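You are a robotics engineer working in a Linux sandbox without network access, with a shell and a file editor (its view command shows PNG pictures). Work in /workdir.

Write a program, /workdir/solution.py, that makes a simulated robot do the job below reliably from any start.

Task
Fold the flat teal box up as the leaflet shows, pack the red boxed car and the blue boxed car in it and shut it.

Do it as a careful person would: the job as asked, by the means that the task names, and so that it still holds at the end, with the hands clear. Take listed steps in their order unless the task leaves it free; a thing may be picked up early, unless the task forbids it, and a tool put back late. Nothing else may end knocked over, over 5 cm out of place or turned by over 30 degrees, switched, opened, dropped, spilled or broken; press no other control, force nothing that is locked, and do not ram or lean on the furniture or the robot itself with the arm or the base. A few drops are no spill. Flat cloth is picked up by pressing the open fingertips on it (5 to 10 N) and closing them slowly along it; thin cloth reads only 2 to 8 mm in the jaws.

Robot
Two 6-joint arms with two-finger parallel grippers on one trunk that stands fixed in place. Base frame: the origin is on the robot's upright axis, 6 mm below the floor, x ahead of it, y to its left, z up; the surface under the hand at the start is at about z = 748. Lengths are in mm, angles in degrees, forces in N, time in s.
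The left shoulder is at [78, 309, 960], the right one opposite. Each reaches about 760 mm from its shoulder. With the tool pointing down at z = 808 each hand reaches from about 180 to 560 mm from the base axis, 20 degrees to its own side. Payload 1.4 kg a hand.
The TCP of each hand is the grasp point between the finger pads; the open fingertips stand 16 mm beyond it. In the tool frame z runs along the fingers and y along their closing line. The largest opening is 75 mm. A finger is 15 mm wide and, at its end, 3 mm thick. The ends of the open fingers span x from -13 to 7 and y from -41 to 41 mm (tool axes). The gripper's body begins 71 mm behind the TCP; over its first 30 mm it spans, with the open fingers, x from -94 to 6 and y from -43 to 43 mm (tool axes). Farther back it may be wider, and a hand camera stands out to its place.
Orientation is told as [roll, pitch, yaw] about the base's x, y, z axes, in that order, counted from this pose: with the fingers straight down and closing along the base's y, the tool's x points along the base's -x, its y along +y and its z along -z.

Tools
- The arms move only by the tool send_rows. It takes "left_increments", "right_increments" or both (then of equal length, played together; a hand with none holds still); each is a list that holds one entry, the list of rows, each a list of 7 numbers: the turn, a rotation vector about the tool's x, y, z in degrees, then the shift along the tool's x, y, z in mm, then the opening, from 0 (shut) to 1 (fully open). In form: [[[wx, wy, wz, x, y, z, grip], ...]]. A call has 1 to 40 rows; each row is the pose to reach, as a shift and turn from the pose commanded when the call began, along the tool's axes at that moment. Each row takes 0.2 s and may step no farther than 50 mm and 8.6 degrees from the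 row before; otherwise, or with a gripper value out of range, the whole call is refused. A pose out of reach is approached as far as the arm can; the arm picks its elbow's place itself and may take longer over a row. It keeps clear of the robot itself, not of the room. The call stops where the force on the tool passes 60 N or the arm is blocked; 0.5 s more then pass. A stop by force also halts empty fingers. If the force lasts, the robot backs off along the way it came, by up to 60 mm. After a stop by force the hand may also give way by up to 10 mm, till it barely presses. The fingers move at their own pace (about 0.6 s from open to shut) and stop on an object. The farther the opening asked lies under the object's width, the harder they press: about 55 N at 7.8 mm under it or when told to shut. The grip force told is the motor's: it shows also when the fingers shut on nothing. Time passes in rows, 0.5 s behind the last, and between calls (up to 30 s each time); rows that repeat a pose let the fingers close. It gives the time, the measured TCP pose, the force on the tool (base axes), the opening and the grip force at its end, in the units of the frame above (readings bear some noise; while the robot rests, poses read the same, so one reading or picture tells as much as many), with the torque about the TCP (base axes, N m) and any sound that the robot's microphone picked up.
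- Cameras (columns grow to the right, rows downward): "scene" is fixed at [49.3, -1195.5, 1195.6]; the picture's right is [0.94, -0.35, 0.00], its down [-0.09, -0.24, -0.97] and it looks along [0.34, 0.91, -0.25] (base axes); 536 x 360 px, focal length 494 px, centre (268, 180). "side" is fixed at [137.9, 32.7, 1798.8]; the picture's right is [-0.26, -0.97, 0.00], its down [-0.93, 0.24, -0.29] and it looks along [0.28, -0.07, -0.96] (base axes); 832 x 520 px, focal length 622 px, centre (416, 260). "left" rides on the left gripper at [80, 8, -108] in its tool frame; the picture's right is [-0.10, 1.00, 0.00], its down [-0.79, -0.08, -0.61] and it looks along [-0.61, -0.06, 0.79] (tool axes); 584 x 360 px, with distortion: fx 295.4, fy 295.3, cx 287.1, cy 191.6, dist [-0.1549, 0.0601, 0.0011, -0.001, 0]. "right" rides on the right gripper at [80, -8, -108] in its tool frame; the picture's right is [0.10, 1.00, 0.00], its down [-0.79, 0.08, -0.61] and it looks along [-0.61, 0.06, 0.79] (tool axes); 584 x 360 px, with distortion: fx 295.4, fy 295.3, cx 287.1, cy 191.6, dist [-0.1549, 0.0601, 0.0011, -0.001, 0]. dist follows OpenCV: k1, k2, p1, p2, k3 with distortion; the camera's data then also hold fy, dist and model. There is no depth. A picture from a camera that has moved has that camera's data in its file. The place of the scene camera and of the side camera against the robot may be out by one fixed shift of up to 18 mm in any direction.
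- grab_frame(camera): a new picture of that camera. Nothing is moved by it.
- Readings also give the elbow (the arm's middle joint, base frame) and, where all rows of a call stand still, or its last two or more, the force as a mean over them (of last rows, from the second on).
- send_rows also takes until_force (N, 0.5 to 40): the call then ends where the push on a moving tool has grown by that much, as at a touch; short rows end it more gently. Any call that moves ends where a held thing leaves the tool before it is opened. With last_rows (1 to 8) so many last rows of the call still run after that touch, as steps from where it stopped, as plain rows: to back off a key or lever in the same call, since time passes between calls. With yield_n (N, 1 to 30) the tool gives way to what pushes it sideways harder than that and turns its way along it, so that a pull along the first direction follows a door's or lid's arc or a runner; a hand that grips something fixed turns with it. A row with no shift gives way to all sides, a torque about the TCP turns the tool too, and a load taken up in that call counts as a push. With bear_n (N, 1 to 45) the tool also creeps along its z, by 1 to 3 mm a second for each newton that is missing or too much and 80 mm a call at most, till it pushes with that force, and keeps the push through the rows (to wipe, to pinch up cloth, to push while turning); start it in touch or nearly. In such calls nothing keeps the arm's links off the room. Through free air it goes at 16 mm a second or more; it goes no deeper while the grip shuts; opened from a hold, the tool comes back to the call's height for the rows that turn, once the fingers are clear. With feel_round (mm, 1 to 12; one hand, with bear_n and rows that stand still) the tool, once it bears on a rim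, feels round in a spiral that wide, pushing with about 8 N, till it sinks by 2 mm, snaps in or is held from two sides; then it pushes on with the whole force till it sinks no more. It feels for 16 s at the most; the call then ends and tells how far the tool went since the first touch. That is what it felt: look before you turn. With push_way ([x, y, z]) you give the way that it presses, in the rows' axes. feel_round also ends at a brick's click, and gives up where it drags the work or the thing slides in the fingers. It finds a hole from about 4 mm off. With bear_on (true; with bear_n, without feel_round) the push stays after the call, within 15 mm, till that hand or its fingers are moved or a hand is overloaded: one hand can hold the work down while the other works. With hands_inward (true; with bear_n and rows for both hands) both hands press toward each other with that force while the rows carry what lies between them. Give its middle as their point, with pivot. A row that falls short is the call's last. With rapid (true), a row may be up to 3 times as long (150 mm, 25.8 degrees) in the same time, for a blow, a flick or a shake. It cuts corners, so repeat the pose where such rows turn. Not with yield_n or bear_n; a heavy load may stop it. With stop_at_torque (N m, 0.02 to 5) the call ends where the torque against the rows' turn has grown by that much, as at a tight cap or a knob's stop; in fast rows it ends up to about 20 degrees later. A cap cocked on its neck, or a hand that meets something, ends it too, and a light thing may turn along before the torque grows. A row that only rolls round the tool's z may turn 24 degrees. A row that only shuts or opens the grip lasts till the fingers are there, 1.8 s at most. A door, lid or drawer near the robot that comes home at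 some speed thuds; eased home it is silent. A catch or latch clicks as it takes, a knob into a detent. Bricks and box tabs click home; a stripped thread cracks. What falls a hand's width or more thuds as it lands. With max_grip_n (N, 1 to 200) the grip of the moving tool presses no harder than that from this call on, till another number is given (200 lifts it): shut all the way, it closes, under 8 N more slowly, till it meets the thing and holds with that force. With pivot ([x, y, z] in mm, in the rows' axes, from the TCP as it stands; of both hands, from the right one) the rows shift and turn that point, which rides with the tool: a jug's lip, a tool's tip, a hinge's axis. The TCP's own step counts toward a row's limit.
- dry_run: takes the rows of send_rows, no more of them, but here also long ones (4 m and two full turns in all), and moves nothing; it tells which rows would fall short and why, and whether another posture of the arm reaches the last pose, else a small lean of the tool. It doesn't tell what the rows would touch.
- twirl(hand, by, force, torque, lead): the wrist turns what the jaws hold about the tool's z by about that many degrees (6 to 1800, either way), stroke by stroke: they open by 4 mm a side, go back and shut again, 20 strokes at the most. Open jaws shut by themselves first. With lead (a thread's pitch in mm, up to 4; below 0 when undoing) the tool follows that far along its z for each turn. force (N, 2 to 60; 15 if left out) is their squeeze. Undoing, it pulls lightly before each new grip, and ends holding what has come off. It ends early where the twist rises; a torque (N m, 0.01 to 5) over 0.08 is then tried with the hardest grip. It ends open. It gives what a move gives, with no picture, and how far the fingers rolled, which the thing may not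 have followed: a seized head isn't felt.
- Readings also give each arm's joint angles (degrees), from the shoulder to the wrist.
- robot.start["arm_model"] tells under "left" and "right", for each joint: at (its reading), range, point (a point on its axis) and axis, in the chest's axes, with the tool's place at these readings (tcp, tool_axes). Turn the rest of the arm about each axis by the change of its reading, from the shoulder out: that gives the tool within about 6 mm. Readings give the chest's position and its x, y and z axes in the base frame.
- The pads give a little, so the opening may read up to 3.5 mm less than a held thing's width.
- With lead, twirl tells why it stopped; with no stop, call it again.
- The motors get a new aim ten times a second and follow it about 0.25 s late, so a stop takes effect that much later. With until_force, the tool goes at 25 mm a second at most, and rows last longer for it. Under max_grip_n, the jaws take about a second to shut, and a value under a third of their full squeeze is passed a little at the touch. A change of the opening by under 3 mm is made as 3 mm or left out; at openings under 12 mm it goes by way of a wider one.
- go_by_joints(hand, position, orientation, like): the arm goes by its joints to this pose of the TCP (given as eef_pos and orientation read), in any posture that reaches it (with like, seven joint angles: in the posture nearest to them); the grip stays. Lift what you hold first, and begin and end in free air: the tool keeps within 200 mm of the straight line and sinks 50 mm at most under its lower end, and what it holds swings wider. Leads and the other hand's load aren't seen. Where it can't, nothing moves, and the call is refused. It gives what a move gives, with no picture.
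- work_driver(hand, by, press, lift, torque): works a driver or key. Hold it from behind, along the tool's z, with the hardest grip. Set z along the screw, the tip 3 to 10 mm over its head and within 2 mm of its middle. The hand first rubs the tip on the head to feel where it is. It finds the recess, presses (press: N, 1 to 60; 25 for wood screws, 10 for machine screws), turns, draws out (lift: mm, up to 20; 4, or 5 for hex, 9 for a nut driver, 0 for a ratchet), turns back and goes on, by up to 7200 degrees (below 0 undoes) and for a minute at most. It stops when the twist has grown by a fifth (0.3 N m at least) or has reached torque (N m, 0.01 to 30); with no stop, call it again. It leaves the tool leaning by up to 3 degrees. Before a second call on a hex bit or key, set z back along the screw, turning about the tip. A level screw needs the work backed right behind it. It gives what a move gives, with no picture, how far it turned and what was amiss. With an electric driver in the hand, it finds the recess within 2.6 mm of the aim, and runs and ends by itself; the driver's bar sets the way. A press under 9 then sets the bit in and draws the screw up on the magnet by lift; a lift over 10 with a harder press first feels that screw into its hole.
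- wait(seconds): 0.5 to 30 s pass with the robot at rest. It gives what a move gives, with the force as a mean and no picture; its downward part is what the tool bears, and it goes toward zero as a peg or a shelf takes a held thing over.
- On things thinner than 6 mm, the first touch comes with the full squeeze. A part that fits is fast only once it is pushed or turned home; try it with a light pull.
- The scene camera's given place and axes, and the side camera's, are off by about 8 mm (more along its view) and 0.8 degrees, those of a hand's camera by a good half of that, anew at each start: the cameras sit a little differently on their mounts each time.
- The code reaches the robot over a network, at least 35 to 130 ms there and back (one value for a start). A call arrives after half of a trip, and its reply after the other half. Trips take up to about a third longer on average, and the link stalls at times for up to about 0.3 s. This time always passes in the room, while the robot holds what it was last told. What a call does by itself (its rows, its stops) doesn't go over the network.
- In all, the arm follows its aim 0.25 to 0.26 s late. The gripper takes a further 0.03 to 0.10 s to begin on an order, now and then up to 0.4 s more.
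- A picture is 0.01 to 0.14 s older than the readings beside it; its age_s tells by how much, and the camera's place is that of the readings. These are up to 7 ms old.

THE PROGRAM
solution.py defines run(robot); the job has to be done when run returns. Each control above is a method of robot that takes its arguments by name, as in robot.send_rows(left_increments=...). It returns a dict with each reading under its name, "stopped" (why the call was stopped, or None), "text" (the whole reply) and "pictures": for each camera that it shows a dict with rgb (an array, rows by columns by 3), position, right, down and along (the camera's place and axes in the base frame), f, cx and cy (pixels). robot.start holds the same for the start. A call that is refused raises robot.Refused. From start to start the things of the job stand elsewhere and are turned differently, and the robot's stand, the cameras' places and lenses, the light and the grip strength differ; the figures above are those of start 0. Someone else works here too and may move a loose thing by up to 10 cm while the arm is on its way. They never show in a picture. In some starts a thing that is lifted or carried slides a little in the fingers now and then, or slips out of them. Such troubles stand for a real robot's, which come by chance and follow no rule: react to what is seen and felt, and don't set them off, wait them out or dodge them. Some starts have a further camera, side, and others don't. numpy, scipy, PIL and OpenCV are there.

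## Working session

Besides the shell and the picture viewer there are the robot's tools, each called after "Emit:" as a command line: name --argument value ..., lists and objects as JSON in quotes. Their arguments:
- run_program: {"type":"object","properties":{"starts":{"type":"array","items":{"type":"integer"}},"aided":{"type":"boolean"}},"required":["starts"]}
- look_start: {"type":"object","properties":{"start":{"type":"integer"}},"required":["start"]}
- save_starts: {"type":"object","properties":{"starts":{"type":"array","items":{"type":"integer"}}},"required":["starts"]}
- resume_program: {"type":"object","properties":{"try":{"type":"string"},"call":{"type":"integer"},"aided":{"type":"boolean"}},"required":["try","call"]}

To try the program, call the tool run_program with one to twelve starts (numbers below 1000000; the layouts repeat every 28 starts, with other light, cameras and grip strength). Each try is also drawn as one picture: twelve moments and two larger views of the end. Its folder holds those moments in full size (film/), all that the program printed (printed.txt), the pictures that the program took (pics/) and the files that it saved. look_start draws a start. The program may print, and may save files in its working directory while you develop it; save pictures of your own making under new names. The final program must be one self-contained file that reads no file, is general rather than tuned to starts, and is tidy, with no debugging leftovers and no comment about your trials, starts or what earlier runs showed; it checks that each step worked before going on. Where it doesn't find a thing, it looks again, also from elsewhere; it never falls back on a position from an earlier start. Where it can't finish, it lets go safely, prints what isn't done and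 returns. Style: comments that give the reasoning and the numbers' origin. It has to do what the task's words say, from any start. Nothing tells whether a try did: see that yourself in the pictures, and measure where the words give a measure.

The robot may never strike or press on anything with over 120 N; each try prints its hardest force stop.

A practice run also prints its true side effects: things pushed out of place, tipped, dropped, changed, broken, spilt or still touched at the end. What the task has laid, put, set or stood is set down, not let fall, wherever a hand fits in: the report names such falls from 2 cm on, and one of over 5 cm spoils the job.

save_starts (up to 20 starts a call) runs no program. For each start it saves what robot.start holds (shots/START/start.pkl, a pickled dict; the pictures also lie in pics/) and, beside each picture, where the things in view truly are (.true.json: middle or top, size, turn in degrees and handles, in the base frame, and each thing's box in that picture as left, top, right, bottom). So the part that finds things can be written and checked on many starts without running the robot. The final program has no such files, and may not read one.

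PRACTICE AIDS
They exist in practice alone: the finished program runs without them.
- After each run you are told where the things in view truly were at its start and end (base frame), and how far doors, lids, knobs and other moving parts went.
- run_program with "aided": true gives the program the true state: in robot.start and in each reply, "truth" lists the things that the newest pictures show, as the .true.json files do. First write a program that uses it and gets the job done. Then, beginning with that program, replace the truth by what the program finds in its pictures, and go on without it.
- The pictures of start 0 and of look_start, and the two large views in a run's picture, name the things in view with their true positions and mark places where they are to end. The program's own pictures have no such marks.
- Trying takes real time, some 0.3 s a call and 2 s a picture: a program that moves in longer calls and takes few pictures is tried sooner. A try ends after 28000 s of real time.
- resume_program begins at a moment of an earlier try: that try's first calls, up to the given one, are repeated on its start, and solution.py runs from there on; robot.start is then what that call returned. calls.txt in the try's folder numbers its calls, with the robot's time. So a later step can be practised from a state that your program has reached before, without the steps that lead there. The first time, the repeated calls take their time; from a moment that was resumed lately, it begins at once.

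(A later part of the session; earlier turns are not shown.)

```bash
cd /workdir && cut -c1-170 runs/035_start6/printed.txt | head -62; cut -c1-200 runs/037_start6/printed.txt; cut -c1-170 runs/052_start6/printed.txt
```

```text
look left 164 165 d [ 0.2 -0.   0.3] [-0.2 -0.  -0.3]
look right 84 86 d [ 0.7  5.9 -0.4] [-0.1 -0.  -0.6]
peak [ 1.2 44.9 21.7] 0.0 [359.0, -1.0, 737.0, 0.0, 0] LBE-33 LFE-33 LS148 RS71
peak [ 1.5 42.3 16.1] 0.0 [359.0, -1.0, 737.0, 0.0, 0] LBE-65 LFE-65 LS158 RS71
free [359.0, -1.0, 737.0, 0.0, 0] LBE-35 LFE-35 LS87 RS71
look right 208 228 d [-1.3  0.9  1.8] [-0.8  0.3  0.1]
look left 119 123 d [ 0.1 -0.3 -0.7] [-0.3  0.   0.1]
ear 90 [-72.7 -50.1  35.4] [-65.4 -50.3  37.6] 0.0 [359.0, -1.0, 737.0, 0.0, 0] LBE-35 LFE-35 LS87 RFE94 RS84
ear 145 [-41.2 -57.8  32.8] [-38.5 -67.6  31.7] 0.0 [359.0, -1.0, 737.0, 0.0, 0] LBE-35 LFE-35 LS87 RFE151 RS68
ear [ 0.8  0.5 -0.4] [-39.5 -58.1  32.3] 0.0 [359.0, -1.0, 737.0, 0.0, 0] LBE-35 LFE-35 LS87 RFE141 RS68
free [359.0, -1.0, 737.0, 0.0, 0] LBE-35 LFE-35 LS87 RFE78 RS66
look right 104 145 d [-3.1  2.8 -2. ] [-1.9 -1.7 -2.8]
pinched [ 38.1 -83.5  14.7] 2.2 [362.0, 3.0, 737.0, -2.0, 1] LBE-35 LFE-35 LS87 RFE78 RS68
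carried [ 37.9 -76.8  14.2] 2.0 [380.0, 37.0, 737.0, -53.0, 0] LBE-35 LFE-35 LS87 RFE78 RS67
saved p1 call 187
look left 96 125 d [ 2.5  6.1 -0.3] [4.5 3.1 0.6]
ear 15 [-110.9   72.7   16.7] [ 0.1 -0.   1. ] [-113.9   70.8   13.9] 0.0 [380.0, 36.0, 737.0, -53.0, 0] LFE15 LS86 RFE78 RS82
ear 50 [-99.   46.7  18.1] [0.  0.4 1. ] [-98.9  44.3  16.4] 0.0 [380.0, 36.0, 737.0, -53.0, 0] LBE-35 LFE47 LS87 RFE78 RS82
ear 90 [-82.4  32.7  24.5] [0.8 0.1 1.3] [-81.4  35.1  22.4] 0.0 [380.0, 36.0, 738.0, -53.0, 1] LBE-35 LFE76 LS85 RFE78 RS83
ear 140 [-43.9  33.7  25.9] [ 0.8 -0.  -0.4] [-41.3  41.8  27.3] 0.0 [380.0, 36.0, 737.0, -53.0, 0] LBE-35 LFE145 LS93 RFE78 RS82
ear [ 0.2  0.6 -1.1] [-44.   33.   26.8] 0.0 [380.0, 36.0, 737.0, -53.0, 0] LBE-35 LFE129 LS93 RFE78 RS82
free [380.0, 36.0, 737.0, -53.0, 0] LBE-35 LFE74 LS87 RFE78 RS82
saved ears call 201
look left 178 216 d [ 5.8  1.1 -1.2] [-2.4 -1.4 -0. ]
tipped [ 43.9 -73.7  33.8] 2.0 [382.0, 35.0, 763.0, -53.0, 15] BW3 LFE74 LID12 LS87 RFE78 RS81
under [-140.5   25.1   16.9] 0.0 [382.0, 35.0, 763.0, -53.0, 15] BW3 LFE74 LID12 LS87 RFE78 RS81
down [ 38.1 -72.4  16.6] 2.0 [382.0, 36.0, 749.0, -55.0, 8] BW3 FW13 IW6 LFE74 LS87 RFE78 RS89 RW2 WT7
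upright [388.0, 36.0, 737.0, -55.0, 0] FW62 IW5 LBE-35 LFE83 LS81 RFE89 RS92 WT6
saved f1 call 213
(90, 8, 6) [-60.   30.4  86.1] 0.0 [388.0, 36.0, 737.0, -55.0, 0] FW89 IW5 LBE-35 LFE89 LS81 RFE90 RS92 WT6
(90, 25, 15) [-47.7  29.3  82.3] 0.0 [388.0, 35.0, 737.0, -55.0, 0] FW90 IW13 LBE-35 LFE91 LS81 RFE90 RS92 WT16
(90, 45, 20) [-33.8  29.1  71. ] 0.0 [389.0, 35.0, 737.0, -55.0, 0] FW91 IW13 LBE-35 LFE95 LS81 RFE90 RS92 WT42
(90, 72, 18) [-27.2  29.   57.3] 0.0 [389.0, 35.0, 737.0, -55.0, 0] FW91 IW15 LBE-35 LFE99 LS83 RFE90 RS92 WT63
opened [-25.5  30.2  48.2] 56.2 [389.0, 35.0, 737.0, -55.0, 0] FW80 IW20 LBE-35 LFE88 LS87 RFE90 RS92 WT82
saved f1b call 220
(90, 82, 25) [-29.7  29.5  41.3] 40.0 [389.0, 36.0, 737.0, -55.0, 0] FW82 IW25 LBE-35 LFE89 LS89 RFE90 RS92 WT86
(90, 82, 42) [-32.   29.   36.4] 36.7 [389.0, 36.0, 737.0, -55.0, 0] FW83 IW33 LBE-35 LFE89 LS90 RFE89 RS92 WT86
(90, 82, 61) [-38.8  28.9  30. ] 29.0 [389.0, 36.0, 737.0, -54.0, 0] FW85 IW59 LBE-35 LFE89 LS90 RFE90 RS92 WT78
(90, 80, 78) [-46.5  29.   22.4] 22.3 [389.0, 36.0, 737.0, -54.0, 0] FW88 IW83 LBE-35 LFE89 LS90 RFE90 RS92 WT75
(90, 72, 98) [-51.9  29.5  20.1] 15.7 [389.0, 36.0, 737.0, -54.0, 0] FW89 IW93 LBE-35 LFE90 LS90 RFE90 RS92 WT75
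shut [-53.1  30.   19.5] 12.2 [389.0, 36.0, 737.0, -54.0, 0] FW89 IW100 LBE-35 LFE90 LS90 RFE90 RS92 WT72
saved f2 call 226
push 12 [-53.   30.1  19.1] 11.9 [389.0, 36.0, 737.0, -54.0, 0] FW89 IW101 LBE-35 LFE90 LS90 RFE90 RS92 WT72
push 20 [-53.4  30.2  18.8] 11.5 [389.0, 36.0, 737.0, -54.0, 0] FW89 IW102 LBE-35 LFE90 LS90 RFE90 RS92 WT72
push 28 [-54.   31.6  18.4] 11.5 [389.0, 36.0, 737.0, -54.0, 0] FW89 IW102 LBE-35 LFE90 LS90 RFE90 RS92 WT72
rel [-50.4  28.2  20.4] 22.3 [388.0, 36.0, 737.0, -54.0, 0] FW89 IW98 LBE-35 LFE90 LS90 RFE90 RS92 WT68
saved f3 call 231
let go [ 41.  -76.1  71. ] 22.1 [388.0, 37.0, 737.0, -54.0, 1] FW90 IW108 LBE-35 LS90 RS91 WT72
    8.6
on [-58.5 -54.9  52.6] 0.0 [388.0, 37.0, 737.0, -54.0, 1] FW90 IW108 LBE-35 LS90 RS91 WT72
    8.6
8 [-57.3 -55.3  50.5] 0.0 [388.0, 38.0, 737.0, -54.0, 1] FW90 IW108 LBE-35 LS90 RS91 WT72
    8.6
16 [-55.8 -55.9  49.5] 0.0 [388.0, 38.0, 737.0, -54.0, 1] FW90 IW108 LBE-35 LS90 RS91 WT72
    8.6
24 [-54.1 -60.4  44.1] 0.0 [388.0, 38.0, 737.0, -54.0, 1] FW90 IW108 LBE-35 LS90 RS91 WT72
    8.6
pinch 20 [-54.7 -60.4  43.9] 0.0 [388.0, 38.0, 737.0, -54.0, 1] FW90 IW108 LBE-35 LS90 RS91 WT72
    8.6
pinch 12 [-54.7 -60.4  43.9] 0.0 [388.0, 38.0, 737.0, -54.0, 1] FW90 IW108 LBE-35 LS90 RS91 WT72
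    8.6
pinch 8 [-54.7 -60.4  43.9] 0.0 [388.0, 38.0, 737.0, -54.0, 1] FW90 IW108 LBE-35 LS90 RS91 WT72
    8.6
pinch 5 [-54.7 -60.4  43.9] 0.0 [388.0, 38.0, 737.0, -54.0, 1] FW90 IW108 LBE-35 LS90 RS91 WT72
    8.6
open [-53.7 -60.   43.2] 0.0 [388.0, 38.0, 737.0, -54.0, 0] FW90 IW88 LBE-35 LS90 RS89 WT91
    22.7
off [-58.7 -56.5  76.8] 0.0 [388.0, 38.0, 737.0, -54.0, 0] FW89 IW88 LBE-35 LS90 RS89 WT91
    22.5
saved f3 call 244
65 0 [138.    0.  140.3] [137.3  -3.6 135.9] 71.6 [307.0, 81.0, 737.0, -67.0, 0] BW61 FL62 FW89 IW90 LFE90 LID3 LS90 LW99 RFE90 RS89 RW88 WT89
91 8 [ 55.7   0.  148.7] [ 55.6  -3.9 146.5] 71.6 [306.0, 83.0, 738.0, -66.0, 1] BW90 LID7
91 10 [62.2  0.  96.1] [60.2 -4.8 94.1] 71.6 [307.0, 84.0, 737.0, -66.0, 0] LBE102 RBE102
s 50.48556599681631
arc [23.8  0.  66.7] [30.3 -6.5 78.5] 71.6 [306.0, 84.0, 737.0, -67.0, 0] LID47
arc [-1.7  2.  -3. ] [30.1 -5.7 78.2] 71.6 [306.0, 84.0, 737.0, -67.0, 0] 
du -4.518510974963704 [90.  -6.5 37.2]
saved half call 378
68 62 4.0 [-66.9   0.   83.3] [-70.   -1.6  84.7] 0.0 [305.0, 91.0, 737.0, -66.0, 0] FL83 LID61
   rear [68.8 -3.  36.7] [21.9 -2.9 69.2]
68 76 4.0 [-63.9   0.   79.2] [-60.7   0.2  78.4] 0.0 [305.0, 92.0, 737.0, -66.0, 0] FL104 LID64
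   rear [66.7 -2.4 35.3] [20.  -2.7 68. ]
68 108 4.0 [-54.9   0.   73.8] [-54.8   0.5  74.7] 0.0 [306.0, 92.0, 737.0, -66.0, 0] FL115 LID68
   rear [67.7 -2.3 34.6] [21.  -2.5 66.8]
68 108 3.4 [-54.9   0.   73.8] [-54.9   0.5  74.6] 0.0 [306.0, 92.0, 737.0, -66.0, 0] 
   rear [67.9 -2.2 34.4] [21.  -2.5 66.8]
73 106 2.9 [-57.6   0.   63. ] [-56.2   1.3  61.6] 0.0 [307.0, 91.0, 737.0, -67.0, 0] BW86 FL109 LBE93 LID77 RBE93
   rear [68.9 -1.7 31.1] [21.8 -1.8 63.1]
79 103 2.2 [-59.9   0.   49.8] [-58.3   2.2  47.4] 0.0 [308.0, 89.0, 737.0, -67.0, 0] FL103 LBE90 LID83 RBE90
   rear [66.5  0.  27. ] [19.3 -0.4 58.9]
eased [-64.4   0.8  46.6] 0.0 [308.0, 90.0, 737.0, -67.0, 0] FL93 LID85
   rear [67.1  0.5 23.4] [19.4  0.2 55. ]
pressed [17.1  1.1 47.7] 70.6 [307.0, 91.0, 737.0, -67.0, 0] FL86 LID93
pressed [16.3  0.3 45. ] 70.7 [307.0, 91.0, 737.0, -67.0, 0] BW87 FL84 LID96
pressed [18.   1.6 44.3] 70.7 [307.0, 91.0, 737.0, -67.0, 0] 
saved shut call 389
off [307.0, 91.0, 737.0, -67.0, 0] 
{'WT': 89.2, 'FW': 89.3, 'IW': 89.8, 'FL': 83.8, 'LFE': 89.5, 'RFE': 89.5, 'LID': 95.7, 'LW': 98.2, 'LS': 89.7, 'RS': 89.7, 'RW': 88.3, 'BW': 87.3}
{'WT': 89.2, 'FW': 89.3, 'IW': 89.8, 'FL': 83.8, 'LFE': 89.5, 'RFE': 89.5, 'LID': 95.7, 'LW': 98.2, 'LS': 89.7, 'RS': 89.7, 'RW': 88.3, 'BW': 87.3}
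```

```bash
cd /workdir && ls && cat build.py && wc -l src/*.py && cat src/a_geom.py src/b_arm.py
```

```text
__pycache__
avg.npy
avg.py
box.py
build.py
cal1.py
cal2.py
cal3.py
cal4.py
core.py
devh.py
dry.py
final.py
geo.py
ld.py
lg.py
lg2.py
lib0.py
m2.py
mont.py
pics
plan1.py
rect.py
runs
s2.py
s3.py
shots
solution.py
src
srch.py
st2.py
st3.py
st4.py
st5.py
st6.py
start0
steps.py
t1.py
t10.py
t2.py
t3.py
t4.py
t5.py
t6.py
t7.py
t8.py
t9.py
tab.py
tips.py
v
vis0.py
vt.py
import glob,sys
src=''.join(open(f).read() for f in sorted(glob.glob('/workdir/src/*.py'))).rstrip()+'\n'
open('/workdir/box.py','w').write(src.replace('import re\n','import re; from devh import DEV\n',1))
open('/workdir/final.py','w').write(''.join(l for l in src.splitlines(True) if not l.rstrip().endswith('#dev')))
  101 src/a_geom.py
  269 src/b_arm.py
  132 src/c_model.py
  173 src/d_view.py
   76 src/e_calib.py
   66 src/f_cars.py
  817 total
"""Fold a flat roll-end mailer box, pack two boxed toy cars in it and shut it.

Units are mm, degrees, N and s.  The box frame has its origin on the table
under the middle of the box's floor, u toward the lid, v to the left, z up.

The arms are soft and their readings are degrees off, so the program
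  * calibrates both arms against the flat blank with the hand cameras,
  * follows the box and the angle of each crease with a model of its panels,
  * pushes by adding to each command the joint deflection that the push needs.
"""
import re
from collections import namedtuple

import cv2
import numpy as np
from scipy.ndimage import map_coordinates
from scipy.optimize import least_squares
from scipy.spatial.transform import Rotation


class Trouble(Exception):
    """A step did not come out as it should."""


class Moved(Trouble):
    """A thing is no longer where it was last seen."""


class Slipped(Trouble):
    """A carried thing has left the fingers."""


# ---------------------------------------------------------------- geometry

U, V, Z = np.eye(3)
NOTHING = np.zeros(3)


def vec(*x):
    return np.array(x, float)


def norm(v):
    return float(np.linalg.norm(v))


def sin(a):
    return np.sin(np.radians(a))


def cos(a):
    return np.cos(np.radians(a))


def atan(y, x):
    return np.degrees(np.arctan2(y, x))


def wrap(a, period=360):
    return (a + period / 2) % period - period / 2


def heading(a):
    """Level unit vector at the angle a from the first axis."""
    return vec(cos(a), sin(a), 0)


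def turn(rotvec):
    return cv2.Rodrigues(np.radians(np.asarray(rotvec, float)))[0]


def rotvec(R):
    return Rotation.from_matrix(R).as_rotvec(degrees=True)


def sweep(a, b, step):
    """Values after a up to b, no farther apart than step."""
    return np.linspace(a, b, int(abs(b - a) / step) + 2)[1:]


def tool(camera, lean=0, toward=0):
    """Tool axes: fingers down, the camera's side at the heading `camera`,
    the wrist leaning by `lean` to the heading `toward`."""
    x = heading(camera)
    return turn(np.cross(Z, heading(toward)) * lean) @ np.array([x, np.cross(-Z, x), -Z]).T


class Frame(namedtuple('Frame', 'origin yaw')):
    """A level frame on the table."""

    @property
    def axes(self):
        return turn(Z * self.yaw)

    def to_base(self, p):
        return self.origin + np.asarray(p, float) @ self.axes.T

    def from_base(self, p):
        return (p - self.origin) @ self.axes


# -------------------------------------------------------------------- arms

Pose = namedtuple('Pose', 'p R opening wrench')
OPEN = 75.0
TIP = 16.0                                  # fingertips beyond the TCP
STIFFNESS = vec(80, 80, 80, 10, 10, 10)     # N m/rad: deflection against force read
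MID_POSTURE = vec(25, 40, 95, 45, 90, 0)
# Spread of an arm's errors: joint zeros (degrees), joint scales (degrees per
# radian), sag (degrees per N m), and the camera's mount (mm, degrees).
ERROR_SPREAD = vec(1.5, 1.5, 1.5, 4, 2, 4, .5, 1, .5, .5, .5, .2,
                   .001, .08, .1, .4, .6, .1, 4, 4, 4, .4, .4, .4)


class Arm:
    """Kinematics, calibration and commanded state of one arm."""

    JOINTS = [0, 1, 3, 4, 5, 6]             # the third reading is a fixed joint

    def __init__(self, link, name):
        self.link, self.name = link, name
        self.sign = 1 if name == 'left' else -1
        start = link.reply
        model, chest = start['arm_model'][name], vec(*start['chest position'])
        self.zero, self.range, points, axes = (
            np.array(model[k], float)[self.JOINTS] for k in ('at', 'range', 'point', 'axis'))
        self.points = points + chest
        self.axes = axes / np.linalg.norm(axes, axis=1, keepdims=True)
        self.tcp = vec(*model['tcp']) + chest
        self.tool_axes = Rotation.from_matrix(np.array(model['tool_axes']).T).as_matrix()
        self.mid_load = self.own_weight(MID_POSTURE)
        self.errors = np.zeros(len(ERROR_SPREAD))
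        self.frame = Frame(NOTHING, 0.0)    # the box frame as this arm sees it
        self.q = self.zero
        self.read(start)
        self.bias = np.zeros(6)
        self.rebase(min(OPEN, self.width))

    # Kinematics

    def chain(self, q):
        """TCP, tool axes, and a point and the axis of each joint."""
        R, t, points, axes = np.eye(3), NOTHING, [], []
        for point, axis, angle in zip(self.points, self.axes, q - self.zero):
            points.append(R @ point + t)
            axes.append(R @ axis)
            R = R @ turn(axis * angle)
            t = points[-1] - R @ point
        return R @ self.tcp + t, R @ self.tool_axes, np.array(points), np.array(axes)

    def jacobian(self, q):
        p, _, points, axes = self.chain(q)
        return np.vstack([np.cross(axes, p - points).T, axes.T])

    def inverse(self, p, R, q=None):
        """Joint angles for a tool pose, and how far they miss it."""
        if q is None:
            swing = atan(*(p - self.points[0])[1::-1])
            roll = self.sign * wrap(atan(R[1, 0], R[0, 0]) - swing - 180)
            q = vec(-self.sign * swing, 35, 90, 50, 90, roll)
        scale = vec(1, 1, 1, 200, 200, 200)  # a radian counts as 200 mm
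        for _ in range(60):
            p_now, R_now = self.chain(q)[:2]
            miss = scale * np.r_[p - p_now, np.radians(rotvec(R @ R_now.T))]
            if norm(miss) < 0.03:
                break
            J = scale[:, None] * self.jacobian(q)
            step = np.degrees(np.linalg.solve(J.T @ J + 25 * np.eye(6), J.T @ miss))
            q = q + step * min(1, 20 / abs(step).max())
        return q, norm(miss)

    def margin(self, q):
        return np.minimum(q - self.range[:, 0], self.range[:, 1] - q).min()

    # Calibration: true joint angles = readings + zero, scale and sag errors

    def own_weight(self, q):
        """Joint torques from rough link masses; only their trend matters."""
        p, R, at, axes = self.chain(q)
        centres = np.array([(at[1] + at[2]) / 2, (at[2] + at[3]) / 2, (at[3] + at[4]) / 2,
                            at[4], p + R @ vec(-40, 0, -85)])
        kg = vec(1, 1, .4, .4, .8)
        moments = [kg[max(j - 1, 0):] @ (centres[max(j - 1, 0):] - at[j]) for j in range(6)]
        return np.sum(axes * np.cross(moments, -9.81e-3 * Z), axis=1)

    def error_terms(self, q):
        return np.array([np.ones(6), np.radians(q - MID_POSTURE), self.own_weight(q) - self.mid_load])

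    def offset(self, q):
        return (self.errors[:18].reshape(3, 6) * self.error_terms(q)).sum(0)

    def pose(self):
        """Where the tool truly is."""
        return self.chain(self.q + self.offset(self.q))[:2]

    def mount(self, errors=None):
        """The camera's place and axes in the tool frame."""
        errors = self.errors if errors is None else errors
        axes = turn(Z * (90 + 5.59 * self.sign)) @ turn(U * -37.76)
        return vec(80, 8 * self.sign, -108) + errors[18:21], axes @ turn(errors[21:])

    def joints_for(self, pose, q=None):
        """Readings at which the tool truly has this pose, and the command
        that also makes it push with the pose's wrench."""
        true, miss = self.inverse(pose.p, pose.R, None if q is None else q + self.offset(q))
        q = true - self.offset(true - self.offset(true))
        command = q + self.bias + np.degrees(self.jacobian(q).T @ pose.wrench / 1000 / STIFFNESS)
        if miss > 1 or self.margin(command) < 1:
            raise Trouble(f'the {self.name} hand cannot reach {pose.p.round()}')
        return q, command

    # State

    def read(self, reply):
        self.reading = vec(*reply[self.name + '_eef_pos']), vec(*reply[self.name + '_orientation'])
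        R = Rotation.from_euler('xyz', self.reading[1], degrees=True).as_matrix() @ tool(180)
        # The pose is told more finely than the joint angles are.
        self.q = self.inverse(self.reading[0], R, vec(*reply[self.name + '_joint angles'])[self.JOINTS])[0]
        self.width = reply[self.name + '_grip_width']

    def rebase(self, opening):
        """The robot now commands the measured pose."""
        self.sent = self.q
        self.aim = Pose(*self.pose(), opening, np.zeros(6))

    def recalibrate(self, errors):
        self.errors = errors
        q = self.sent - self.bias
        self.aim = Pose(*self.chain(q + self.offset(q))[:2], self.aim.opening, np.zeros(6))

    def trim(self):
        """In free air, take most of the gap between command and reading into
        later commands; the rest is joint friction, which changes sides."""
        self.bias = self.bias + 0.7 * (self.sent - self.q - self.bias)

    # Poses and moves in the box frame

    @staticmethod
    def fingertip(R, gap, side):
        """From the TCP to the point between the fingertips, or to the tip of
        the finger that lies toward `side`."""
        return R @ vec(0, 0 if side is None else np.sign(R[:, 1] @ side) * (gap / 2 + 1), TIP)

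    def at(self, point, R, gap=0, side=None, force=NOTHING, opening=None):
        """Pose with a fingertip at `point` that pushes with `force`.  The jaws
        are `gap` apart; a smaller `opening` makes them squeeze."""
        axes = self.frame.axes
        lever, force = axes @ self.fingertip(R, gap, side), axes @ force
        return Pose(self.frame.to_base(point) - lever, axes @ R,
                    gap if opening is None else opening, np.r_[force, np.cross(lever, force)])

    def tip(self, side=None):
        p, R = self.pose()
        return self.frame.from_base(p) + self.fingertip(self.frame.axes.T @ R, self.width, side)

    def go(self, *poses, **how):
        self.link.move({self: poses}, **how)

    def travel(self, pose, rest=1):
        self.link.travel({self: pose}, rest)

    def jaws(self, opening, grip=200, rest=0):
        self.go(self.aim._replace(opening=opening), grip=grip, rest=rest)


class Link:
    """Turns poses into rows, and keeps track of what the robot was told."""

    def __init__(self, robot):
        self.robot, self.reply = robot, robot.start
        self.arms = Arm(self, 'left'), Arm(self, 'right')

    def call(self, control, **arguments):
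        try:
            self.reply = getattr(self.robot, control)(**arguments)
        except self.robot.Refused as refusal:
            raise Trouble(f'{control} was refused: {refusal}') from None
        for arm in self.arms:
            arm.read(self.reply)

    def wait(self, seconds):
        self.call('wait', seconds=seconds)

    def picture(self, arm):
        return self.robot.grab_frame(camera=arm.name)['pictures'][arm.name]

    def move(self, ways, step=30, swing=7, rest=0, **how):
        """Straight lines through the poses of each arm, in step with each
        other.  A row spans `step` mm, `swing` degrees and 2.5 N at most."""
        paths = {arm: [arm.aim] for arm in ways}
        for k in range(max(map(len, ways.values()))):
            legs = {arm: (paths[arm][-1], way[min(k, len(way) - 1)]) for arm, way in ways.items()}
            rows = max(max(norm(b.p - a.p) / step, norm(rotvec(a.R.T @ b.R)) / swing,
                           norm((b.wrench - a.wrench)[:3]) / 2.5, 1) for a, b in legs.values())
            for arm, (a, b) in legs.items():
                paths[arm] += [Pose(a.p + t * (b.p - a.p), a.R @ turn(t * rotvec(a.R.T @ b.R)),
                                    a.opening + t * (b.opening - a.opening),
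                                    a.wrench + t * (b.wrench - a.wrench))
                               for t in np.linspace(0, 1, int(np.ceil(rows - 1e-6)) + 1)[1:]]
        commands = {}
        for arm, path in paths.items():
            q, commands[arm] = arm.q, []
            for pose in path[1:]:
                q, command = arm.joints_for(pose, q)
                commands[arm].append((command, pose.opening))
        self.play(commands, rest, **how)
        for arm, path in paths.items():
            arm.aim = path[-1]

    def travel(self, goals, rest=1, **how):
        """A long move through free air.  It is straight in the joints, so the
        wrist never has to roll through its stop."""
        ends = {arm: arm.joints_for(pose)[1] for arm, pose in goals.items()}
        rows = max(self.rows_needed(arm, end) for arm, end in ends.items())
        self.play({arm: [(q, goals[arm].opening) for q in np.linspace(arm.sent, end, rows + 1)[1:]]
                   for arm, end in ends.items()}, rest, **how)
        for arm, pose in goals.items():
            arm.aim = pose

    @staticmethod
    def rows_needed(arm, end):
        rates = [arm.jacobian(q) @ (end - arm.sent) for q in np.linspace(arm.sent, end, 5)]
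        return 1 + int(max(max(norm(np.radians(r[:3])) / 30, norm(r[3:]) / 7) for r in rates))

    def play(self, commands, rest=0, grip=None, loaded=False):
        """Send joint commands as rows, 40 to a call."""
        todo = {arm: rows + rows[-1:] * rest for arm, rows in commands.items()}
        options = {} if grip is None else {'max_grip_n': grip}
        while any(todo.values()):
            self.call('send_rows', **options, **{
                arm.name + '_increments': [self.increments(arm, rows[:40])] for arm, rows in todo.items()})
            DEV.log(self, todo)  #dev
            stopped, text = self.reply['stopped'], self.reply['text']
            if 'commanded pose is now the measured' in text:
                row = re.search(r'row (\d+)', stopped)
                for arm, rows in todo.items():
                    todo[arm] = rows[min(int(row[1]) if row else 1, len(rows)) - 1:]
                    arm.rebase(todo[arm][0][1])
                if 'held thing left' not in stopped:
                    raise Trouble(stopped)
                if loaded:
                    raise Slipped(stopped)
                # Card that folds away between the jaws ends the call too: go on.
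                gap = max(self.rows_needed(arm, rows[0][0]) for arm, rows in todo.items()) * 2
                todo = {arm: [(q, rows[0][1]) for q in np.linspace(arm.sent, rows[0][0], gap + 1)[1:]] + rows[1:]
                        for arm, rows in todo.items()}
                continue
            for arm, rows in todo.items():
                arm.sent, todo[arm] = rows[:40][-1][0], rows[40:]
            if 'hand out of reach' in text:
                for arm in todo:
                    self.resync(arm)
                raise Trouble(re.search(r'\w+ hand out of reach.*', text)[0])

    @staticmethod
    def increments(arm, rows):
        p0, R0 = arm.chain(arm.sent)[:2]
        poses = [(arm.chain(q), np.clip(opening / OPEN, 0, 1)) for q, opening in rows]
        return [np.r_[rotvec(R0.T @ R), R0.T @ (p - p0), grip].tolist() for (p, R, _, _), grip in poses]

    def resync(self, arm):
        """Rows are relative, so one that falls short leaves the commanded pose
        unknown.  An absolute move to where the hand is makes it known again."""
        q = arm.q
        self.call('go_by_joints', hand=arm.name, position=arm.reading[0].tolist(),
                  orientation=arm.reading[1].tolist(), like=list(self.reply[arm.name + '_joint angles']))
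        arm.rebase(arm.aim.opening)
        arm.sent = q
```

```bash
cd /workdir && cat src/c_model.py src/d_view.py
```

```text
# --------------------------------------------------------- model of the box

CARD = 3.0


class Panel:
    """A convex piece of card, hinged on its parent along a line that lies
    `hinge` mm from the origin toward `out`.  Positive angles fold it up."""

    def __init__(self, parent, out, hinge, outline):
        self.parent, self.out, self.hinge = parent, out, hinge
        self.pivot, self.axis = out * hinge + Z * CARD / 2, np.cross(out, Z)
        self.corners = np.c_[outline, np.zeros(len(outline))]
        self.length = (self.corners @ out).max() - hinge
        self.sides = np.roll(self.corners, -1, axis=0) - self.corners
        normals = np.cross(self.sides, Z) / np.linalg.norm(self.sides, axis=1, keepdims=True)
        normals *= np.sign(normals[0] @ (self.corners[0] - self.corners.mean(0)))
        self.normals = np.vstack([normals, Z, -Z])
        self.limits = np.r_[np.sum(normals * self.corners, axis=1), CARD, 0]

    def covers(self, points):
        return np.all(points @ self.normals[:-2].T <= self.limits[:-2], axis=-1)


def cut_pattern():
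    """The blank, as measured in rectified close-ups."""
    def both(*half):
        return list(half) + [(u, -v) for u, v in half[::-1]]

    panels = {
        'floor': Panel(None, U, 0, both((69, 76.5), (-69, 76.5))),
        'front wall': Panel('floor', -U, 69, both((-69, 77.3), (-111.9, 77.3))),
        'wall top': Panel('front wall', -U, 111.9, both((-111.9, 74), (-118.8, 74))),
        'inner wall': Panel('wall top', -U, 118.8, both((-118.8, 74), (-160.3, 71.5))),
        'back wall': Panel('floor', U, 69, both((69, 76.5), (112.1, 76.5))),
        'lid': Panel('back wall', U, 112.1, both((112.1, 72.3), (240.5, 72.3))),
        'flap': Panel('lid', U, 240.5, both((240.5, 67), (276.3, 55))),
    }
    for side, s in (('left', 1), ('right', -1)):
        wall = side + ' wall'
        for name, parent, out, hinge, outline in (
                (' wall', 'floor', s * V, 76.5, [(-66.5, 76.5), (66.5, 76.5), (66.5, 120), (-66.5, 120)]),
                (' front ear', wall, -U, 65.6, [(-65.6, 80), (-65.6, 118.2), (-102, 118.2), (-121, 108), (-121, 80)]),
                (' back ear', wall, U, 65.6, [(65.6, 80), (65.6, 118), (98, 118), (116.3, 108), (116.3, 80)]),
                (' tab', 'inner wall', -U, 160.3, [(-160.3, 59.5), (-163.2, 59.5), (-163.2, 25.5), (-160.3, 25.5)]),
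                (' slot', 'floor', U, 0, [(-64.6, 24), (-59.6, 24), (-59.6, 60.3), (-64.6, 60.3)]),
                (' wing', 'lid', s * V, 71.8, [(120, 71.8), (234, 71.8), (222, 106.8), (157, 106.8),
                                               (145, 100.5), (135, 94), (126, 85.5), (121.5, 79)])):
            panels[side + name] = Panel(parent, out, hinge, np.array(outline) * (1, s))
        panels[side + ' slot'].limits[-2] += 0.05       # a slot is drawn as a patch on the floor
    return panels


def lineage(name):
    return [name] + lineage(PANELS[name].parent) if name else []


def teal_faces(name):
    """Both faces and the creases are teal; cut edges show the brown flutes."""
    panel = PANELS[name]
    beside = panel.corners + panel.sides / 2 + panel.normals[:-2]
    creases = np.any([other.covers(beside) for other in PANELS.values()], axis=0)
    return np.r_[creases, True, True] & ('slot' not in name)


def edge_samples(pitch=4):
    """Panel number, place and direction of points along every edge."""
    samples = [(k, corner + side * t + Z * z, side / norm(side))
               for k, panel in enumerate(PANELS.values())
               for corner, side in zip(panel.corners, panel.sides)
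               for t in np.linspace(0, 1, int(norm(side) / pitch) + 2)[1:-1]
               for z in (0, CARD)]
    return map(np.array, zip(*samples))


PANELS = cut_pattern()
NAMES = list(PANELS)
TEAL_FACES = [teal_faces(name) for name in NAMES]
TURNS_WITH = np.array([[hinge in lineage(name) for hinge in NAMES] for name in NAMES])
EDGE_PANEL, EDGE_POINT, EDGE_WAY = edge_samples()


class Shape:
    """The panels in the box frame, at given crease angles."""

    def __init__(self, angles):
        self.places = {None: (np.eye(3), NOTHING)}
        for name, panel in PANELS.items():
            R, t = self.places[panel.parent]
            folded = R @ turn(panel.axis * angles.get(name, 0))
            self.places[name] = folded, t + (R - folded) @ panel.pivot
        self.R, self.t = (np.array([self.places[name][k] for name in NAMES]) for k in (0, 1))

    def spot(self, name, reach, along, z):
        """The point of a panel `reach` from its crease and `along` that crease,
        z above its outer face; and the way in which folding moves it."""
        panel, (R, t) = PANELS[name], self.places[name]
        return R @ (panel.out * (panel.hinge + reach) + abs(panel.axis) * along + Z * z) + t, R[:, 2]

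    def cast(self, eye, points):
        """For the rays from the eye through the points: whether they first
        meet teal, and where they meet card (1 is at the point)."""
        teal, depth = np.zeros(len(points), bool), np.full(len(points), np.inf)
        for panel, faces, R, t in zip(PANELS.values(), TEAL_FACES, self.R, self.t):
            normals = panel.normals @ R.T
            rate = normals @ (points - eye).T + 1e-9
            cross = (panel.limits - normals @ (eye - t))[:, None] / rate
            entries = np.where(rate < 0, cross, 0)
            entry = entries.max(0)
            hit = (entry < np.where(rate > 0, cross, np.inf).min(0)) & (entry < depth)
            teal[hit], depth[hit] = faces[entries[:, hit].argmax(0)], entry[hit]
        return teal, depth

    def edges(self, eye, width, wanted):
        """The wanted edge samples that the eye sees between teal and something
        else, both at least `width` radians wide: their numbers, places and
        directions, and the way from the teal side to the other."""
        points = np.einsum('nij,nj->ni', self.R[EDGE_PANEL], EDGE_POINT) + self.t[EDGE_PANEL]
        index = np.flatnonzero(wanted(points))
        points, ways = points[index], np.einsum('nij,nj->ni', self.R[EDGE_PANEL[index]], EDGE_WAY[index])
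        distance = np.linalg.norm(points - eye, axis=1)
        across = np.cross(ways, points - eye)
        across /= np.linalg.norm(across, axis=1, keepdims=True)
        offsets = np.array([-width * distance, -0.2 + 0 * distance, 0.2 + 0 * distance, width * distance])
        teal, depth = (a.reshape(4, -1) for a in
                       self.cast(eye, (points + offsets[..., None] * across).reshape(-1, 3)))
        keep = ((teal[0] == teal[1]) & (teal[1] != teal[2]) & (teal[2] == teal[3])
                & (depth[1:3].min(0) > 1 - 2 / distance))
        across[teal[2]] *= -1
        return index[keep], points[keep], ways[keep], across[keep]


# ----------------------------------------------------------- seeing the box

Fit = namedtuple('Fit', 'frame angles axes origin covariance found share seen')
# Outline of a finger: z, x of its back, its thickness (tool frame).
FINGER = ((17, -7, 3), (-20, -42, 12), (-58, -94, 29))
# Balls that cover a hand: x, z (tool frame) and radius.
HAND_BALLS = ((-20, -25, 45), (-44, -65, 62), (-44, -130, 42), (-44, -180, 45), (85, -120, 28), (35, -140, 25))
# How far a fit may stray from the expected tilts, yaw (degrees) and x, y, z.
CALIBRATED = vec(.3, .3, 4, 12, 12, 1.2)
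UNCALIBRATED = vec(10, 10, 10, 60, 60, 60)


class View:
    """A hand camera's picture, with the camera's place at that moment."""

    def __init__(self, arm, picture):
        self.arm, self.q, self.lens = arm, arm.q, picture
        (p, R), (place, axes) = arm.pose(), arm.mount()
        self.eye, self.axes, self.tip = p + R @ place, R @ axes, p + TIP * R[:, 2]
        self.rgb = picture['rgb'].astype(np.float32)
        r, g, b = np.moveaxis(cv2.GaussianBlur(self.rgb, (0, 0), 0.6), 2, 0)
        self.cyan = (g + b) / 2 - r
        # +1 on teal in any light; -1 on wood, grey and the blue car.
        teal = (self.cyan - 2.5 * np.maximum(b - 1.3 * g, 0)) / (r + g + b + 30)
        # Slits and far cut edges are too thin to lose the colour: they count by their dip.
        around = cv2.morphologyEx(self.cyan, cv2.MORPH_CLOSE, np.ones((7, 7)))
        dip = (around - self.cyan) / (abs(around) + 12)
        self.teal = np.maximum(np.minimum((teal - 0.055) / 0.045, 1) - 4 * np.maximum(dip - 0.15, 0), -1)
        self.free = self.not_robot()

    def in_lens(self, points):
        """Pixels of points in the camera's frame; far off for those out of view."""
        k1, k2, p1, p2, _ = self.lens['dist']
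        depth = np.maximum(points[..., 2], 1e-3)
        x, y = points[..., 0] / depth, points[..., 1] / depth
        rr = np.minimum(x * x + y * y, 3)
        x, y = np.clip(x, -9, 9), np.clip(y, -9, 9)
        radial = 1 + rr * (k1 + k2 * rr) + 2 * (p1 * y + p2 * x)
        return np.stack([self.lens['f'] * (x * radial + p2 * rr) + self.lens['cx'] - 0.5,
                         self.lens['fy'] * (y * radial + p1 * rr) + self.lens['cy'] - 0.5], axis=-1)

    def pixels(self, points):
        return self.in_lens((points - self.eye) @ self.axes)

    @staticmethod
    def lookup(image, pixels):
        column, row = np.moveaxis(np.rint(pixels).astype(int), -1, 0)
        return image[row.clip(0, image.shape[0] - 1), column.clip(0, image.shape[1] - 1)]

    def not_robot(self):
        free = np.zeros(self.teal.shape, np.uint8)
        free[1:300, 1:-1] = 1               # the gripper's body fills the rows below
        for arm in self.arm.link.arms:
            p, R, joints, _ = arm.chain(arm.q + arm.offset(arm.q))
            for s in (-1, 1):
                finger = np.array([(x, s * (arm.width / 2 + y), z) for z, back, thick in FINGER
                                   for x in (back, 7) for y in (0, thick)]) @ R.T + p
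                if ((finger - self.eye) @ self.axes[:, 2]).min() > 30:
                    cv2.fillConvexPoly(free, cv2.convexHull(self.pixels(finger).astype(np.int32)), 0)
            balls = [(p + R @ vec(x, 0, z), radius) for x, z, radius in HAND_BALLS]
            balls += [(centre, 40) for centre in np.linspace(joints[2], joints[3], 6)]
            for centre, radius in balls if arm is not self.arm else ():
                depth = (centre - self.eye) @ self.axes[:, 2]
                if depth > radius:
                    cv2.circle(free, self.pixels(centre).astype(int).tolist(),
                               int(1.15 * radius * self.lens['f'] / depth), 0, -1)
        return cv2.erode(free, np.ones((9, 9), np.uint8)) > 0

    def normals(self, points, ways, across):
        pixels = self.pixels(points)
        normals = (self.pixels(points + ways) - pixels)[:, ::-1] * (1, -1)
        normals *= np.sum(normals * (self.pixels(points + across) - pixels), axis=1, keepdims=True)
        return pixels, normals / (np.linalg.norm(normals, axis=1, keepdims=True) + 1e-12)

    @staticmethod
    def drops(image, pixels, normals, offsets):
        """By how much the image falls over 2 px, at offsets along the normals."""
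        at = pixels[:, None] + normals[:, None] * offsets[..., None]
        before, after = (map_coordinates(image, np.moveaxis(at + s * normals[:, None], 2, 0)[::-1],
                                         order=1, mode='nearest') for s in (-1, 1))
        return before - after

    def find_edges(self, pixels, normals, reach):
        """Offsets along the normals to where the teal ends, and which were found."""
        offsets = np.arange(-reach, reach + 0.1, 0.5)
        drops = self.drops(self.teal, pixels, normals, offsets)
        drops *= self.lookup(self.free, pixels[:, None] + normals[:, None] * offsets[:, None])
        best = np.argmax(drops * np.exp(-0.5 * (offsets / reach) ** 2), axis=1)
        # The unscaled colour difference tells the exact place: blur doesn't shift it.
        near = offsets[best, None] + np.arange(-2, 2.1, 0.5)
        weights = self.drops(self.cyan, pixels, normals, near)
        weights = np.maximum(weights - 0.6 * weights.max(1, keepdims=True), 1e-6)
        return np.sum(weights * near, 1) / weights.sum(1), drops[np.arange(len(best)), best] > 0.6

    def match(self, shape, axes, origin, reach, panels=True):
        """The model's edges in view, and where the picture has them."""
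        index, points, ways, across = shape.edges(
            (self.eye - origin) @ axes, 1.7 / self.lens['f'],
            lambda points: panels & self.lookup(self.free, self.pixels(points @ axes.T + origin)))
        points = points @ axes.T + origin
        pixels, normals = self.normals(points, ways @ axes.T, across @ axes.T)
        return (index, points, pixels, normals) + self.find_edges(pixels, normals, reach)

    def search(self, frame, angles, reach, swing, step):
        """The frame within `reach` and `swing` that has most teal just inside
        the box's outline and least just outside, with that score."""
        eye, margin = frame.from_base(self.eye), 1.1 * step
        _, points, _, across = Shape(angles).edges(eye, margin / norm(eye), lambda points: points[:, 0] < np.inf)
        every = len(points) // 90 + 1
        probes = np.array([points - margin * across, points + margin * across])[:, ::every]
        grid = np.arange(-reach, reach + 0.1, step)
        shifts = np.array([(x, y, 0) for x in grid for y in grid])
        teal, best = cv2.GaussianBlur(self.teal, (0, 0), 1.5) * self.free, []
        for yaw in np.linspace(-swing, swing, 2 * int(swing / step * 2) + 1):
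            turned = Frame(frame.origin, frame.yaw + yaw)
            inside, outside = self.lookup(teal, self.pixels(turned.to_base(probes)[:, None] + shifts[:, None]))
            # An outline across plain card or plain table counts against a place.
            scores = (np.sum(inside - outside - 0.6 * abs(inside * outside), axis=1)
                      - np.linalg.norm(shifts, axis=1) / step / 3 - abs(yaw) / step)
            best.append((scores.max(), Frame(frame.origin + shifts[scores.argmax()], turned.yaw)))
        return max(best, key=lambda b: b[0])

    def scan(self, fit, name, low, high):
        """The angle of one crease at which most edges are where they should be."""
        k = NAMES.index(name)
        panels = (TURNS_WITH[:, k] | TURNS_WITH[k])[EDGE_PANEL]

        def score(angle):
            offsets, found = self.match(Shape({**fit.angles, name: angle}), fit.axes, fit.origin, 4, panels)[4:]
            return np.sum(found * np.exp(-0.5 * (offsets / 2) ** 2) - 0.35) - 0.01 * abs(angle - fit.angles[name])

        return max(np.arange(low, high + 1, 4.0), key=score)

    def fit(self, frame, angles, spread=CALIBRATED, play=None, reaches=(10, 6, 4, 2.5, 2.5), skip=()):
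        """Refine the box's pose and crease angles on the edges.  `play` tells by
        how much each crease may have changed; panels in `skip` are left out.
        The pose turns about the fingertip, where it has to be right."""
        spread = np.r_[spread, [(play or {}).get(name, 0.01) for name in NAMES]]
        panels = ~TURNS_WITH[:, [NAMES.index(name) for name in skip]].any(1)[EDGE_PANEL]
        x = np.zeros(len(spread))

        def state():
            R = turn(x[:3])
            return (R @ frame.axes, self.tip + R @ (frame.origin - self.tip) + x[3:6],
                    {name: angles.get(name, 0) + change for name, change in zip(NAMES, x[6:])})

        for reach in reaches:
            axes, origin, now = state()
            shape = Shape(now)
            index, points, pixels, normals, offsets, found = self.match(shape, axes, origin, reach, panels)
            # Pixels that an edge shifts per mm that its point moves, then per unknown.
            rate = np.array([np.sum((self.pixels(points + e) - pixels) * normals, 1) for e in np.eye(3)]).T
            J = [np.radians(np.cross(points - self.tip, rate)), rate]
            for k, panel in enumerate(PANELS.values()):
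                pivot = axes @ (shape.R[k] @ panel.pivot + shape.t[k]) + origin
                J.append(np.radians(np.cross(points - pivot, rate) @ axes @ shape.R[k] @ panel.axis)
                         * TURNS_WITH[EDGE_PANEL[index], k])
            J, change = np.column_stack(J), np.zeros(len(x))
            for scale in (1, 0.5, 0.25, 0.25):
                # Neighbouring samples share their errors: each counts as good to 2 px.
                weights = found / (1 + ((offsets - J @ change) / (scale * reach)) ** 2) / 2 ** 2
                covariance = np.linalg.inv((J.T * weights) @ J + np.diag(spread ** -2))
                change = covariance @ ((J.T * weights) @ offsets - x / spread ** 2)
            x += change
        good = found & (abs(offsets - J @ change) < 1.3)
        axes, origin, now = state()
        yaw = frame.yaw + x[2]
        level = Frame(self.tip - turn(Z * yaw) @ axes.T @ (self.tip - origin), yaw)
        seen = {name: (np.sum(good[EDGE_PANEL[index] == k]), np.sum(EDGE_PANEL[index] == k))
                for k, name in enumerate(NAMES)}
        return Fit(level, now, axes, origin, covariance, good.sum(), good.sum() / max(len(good), 1), seen)
```

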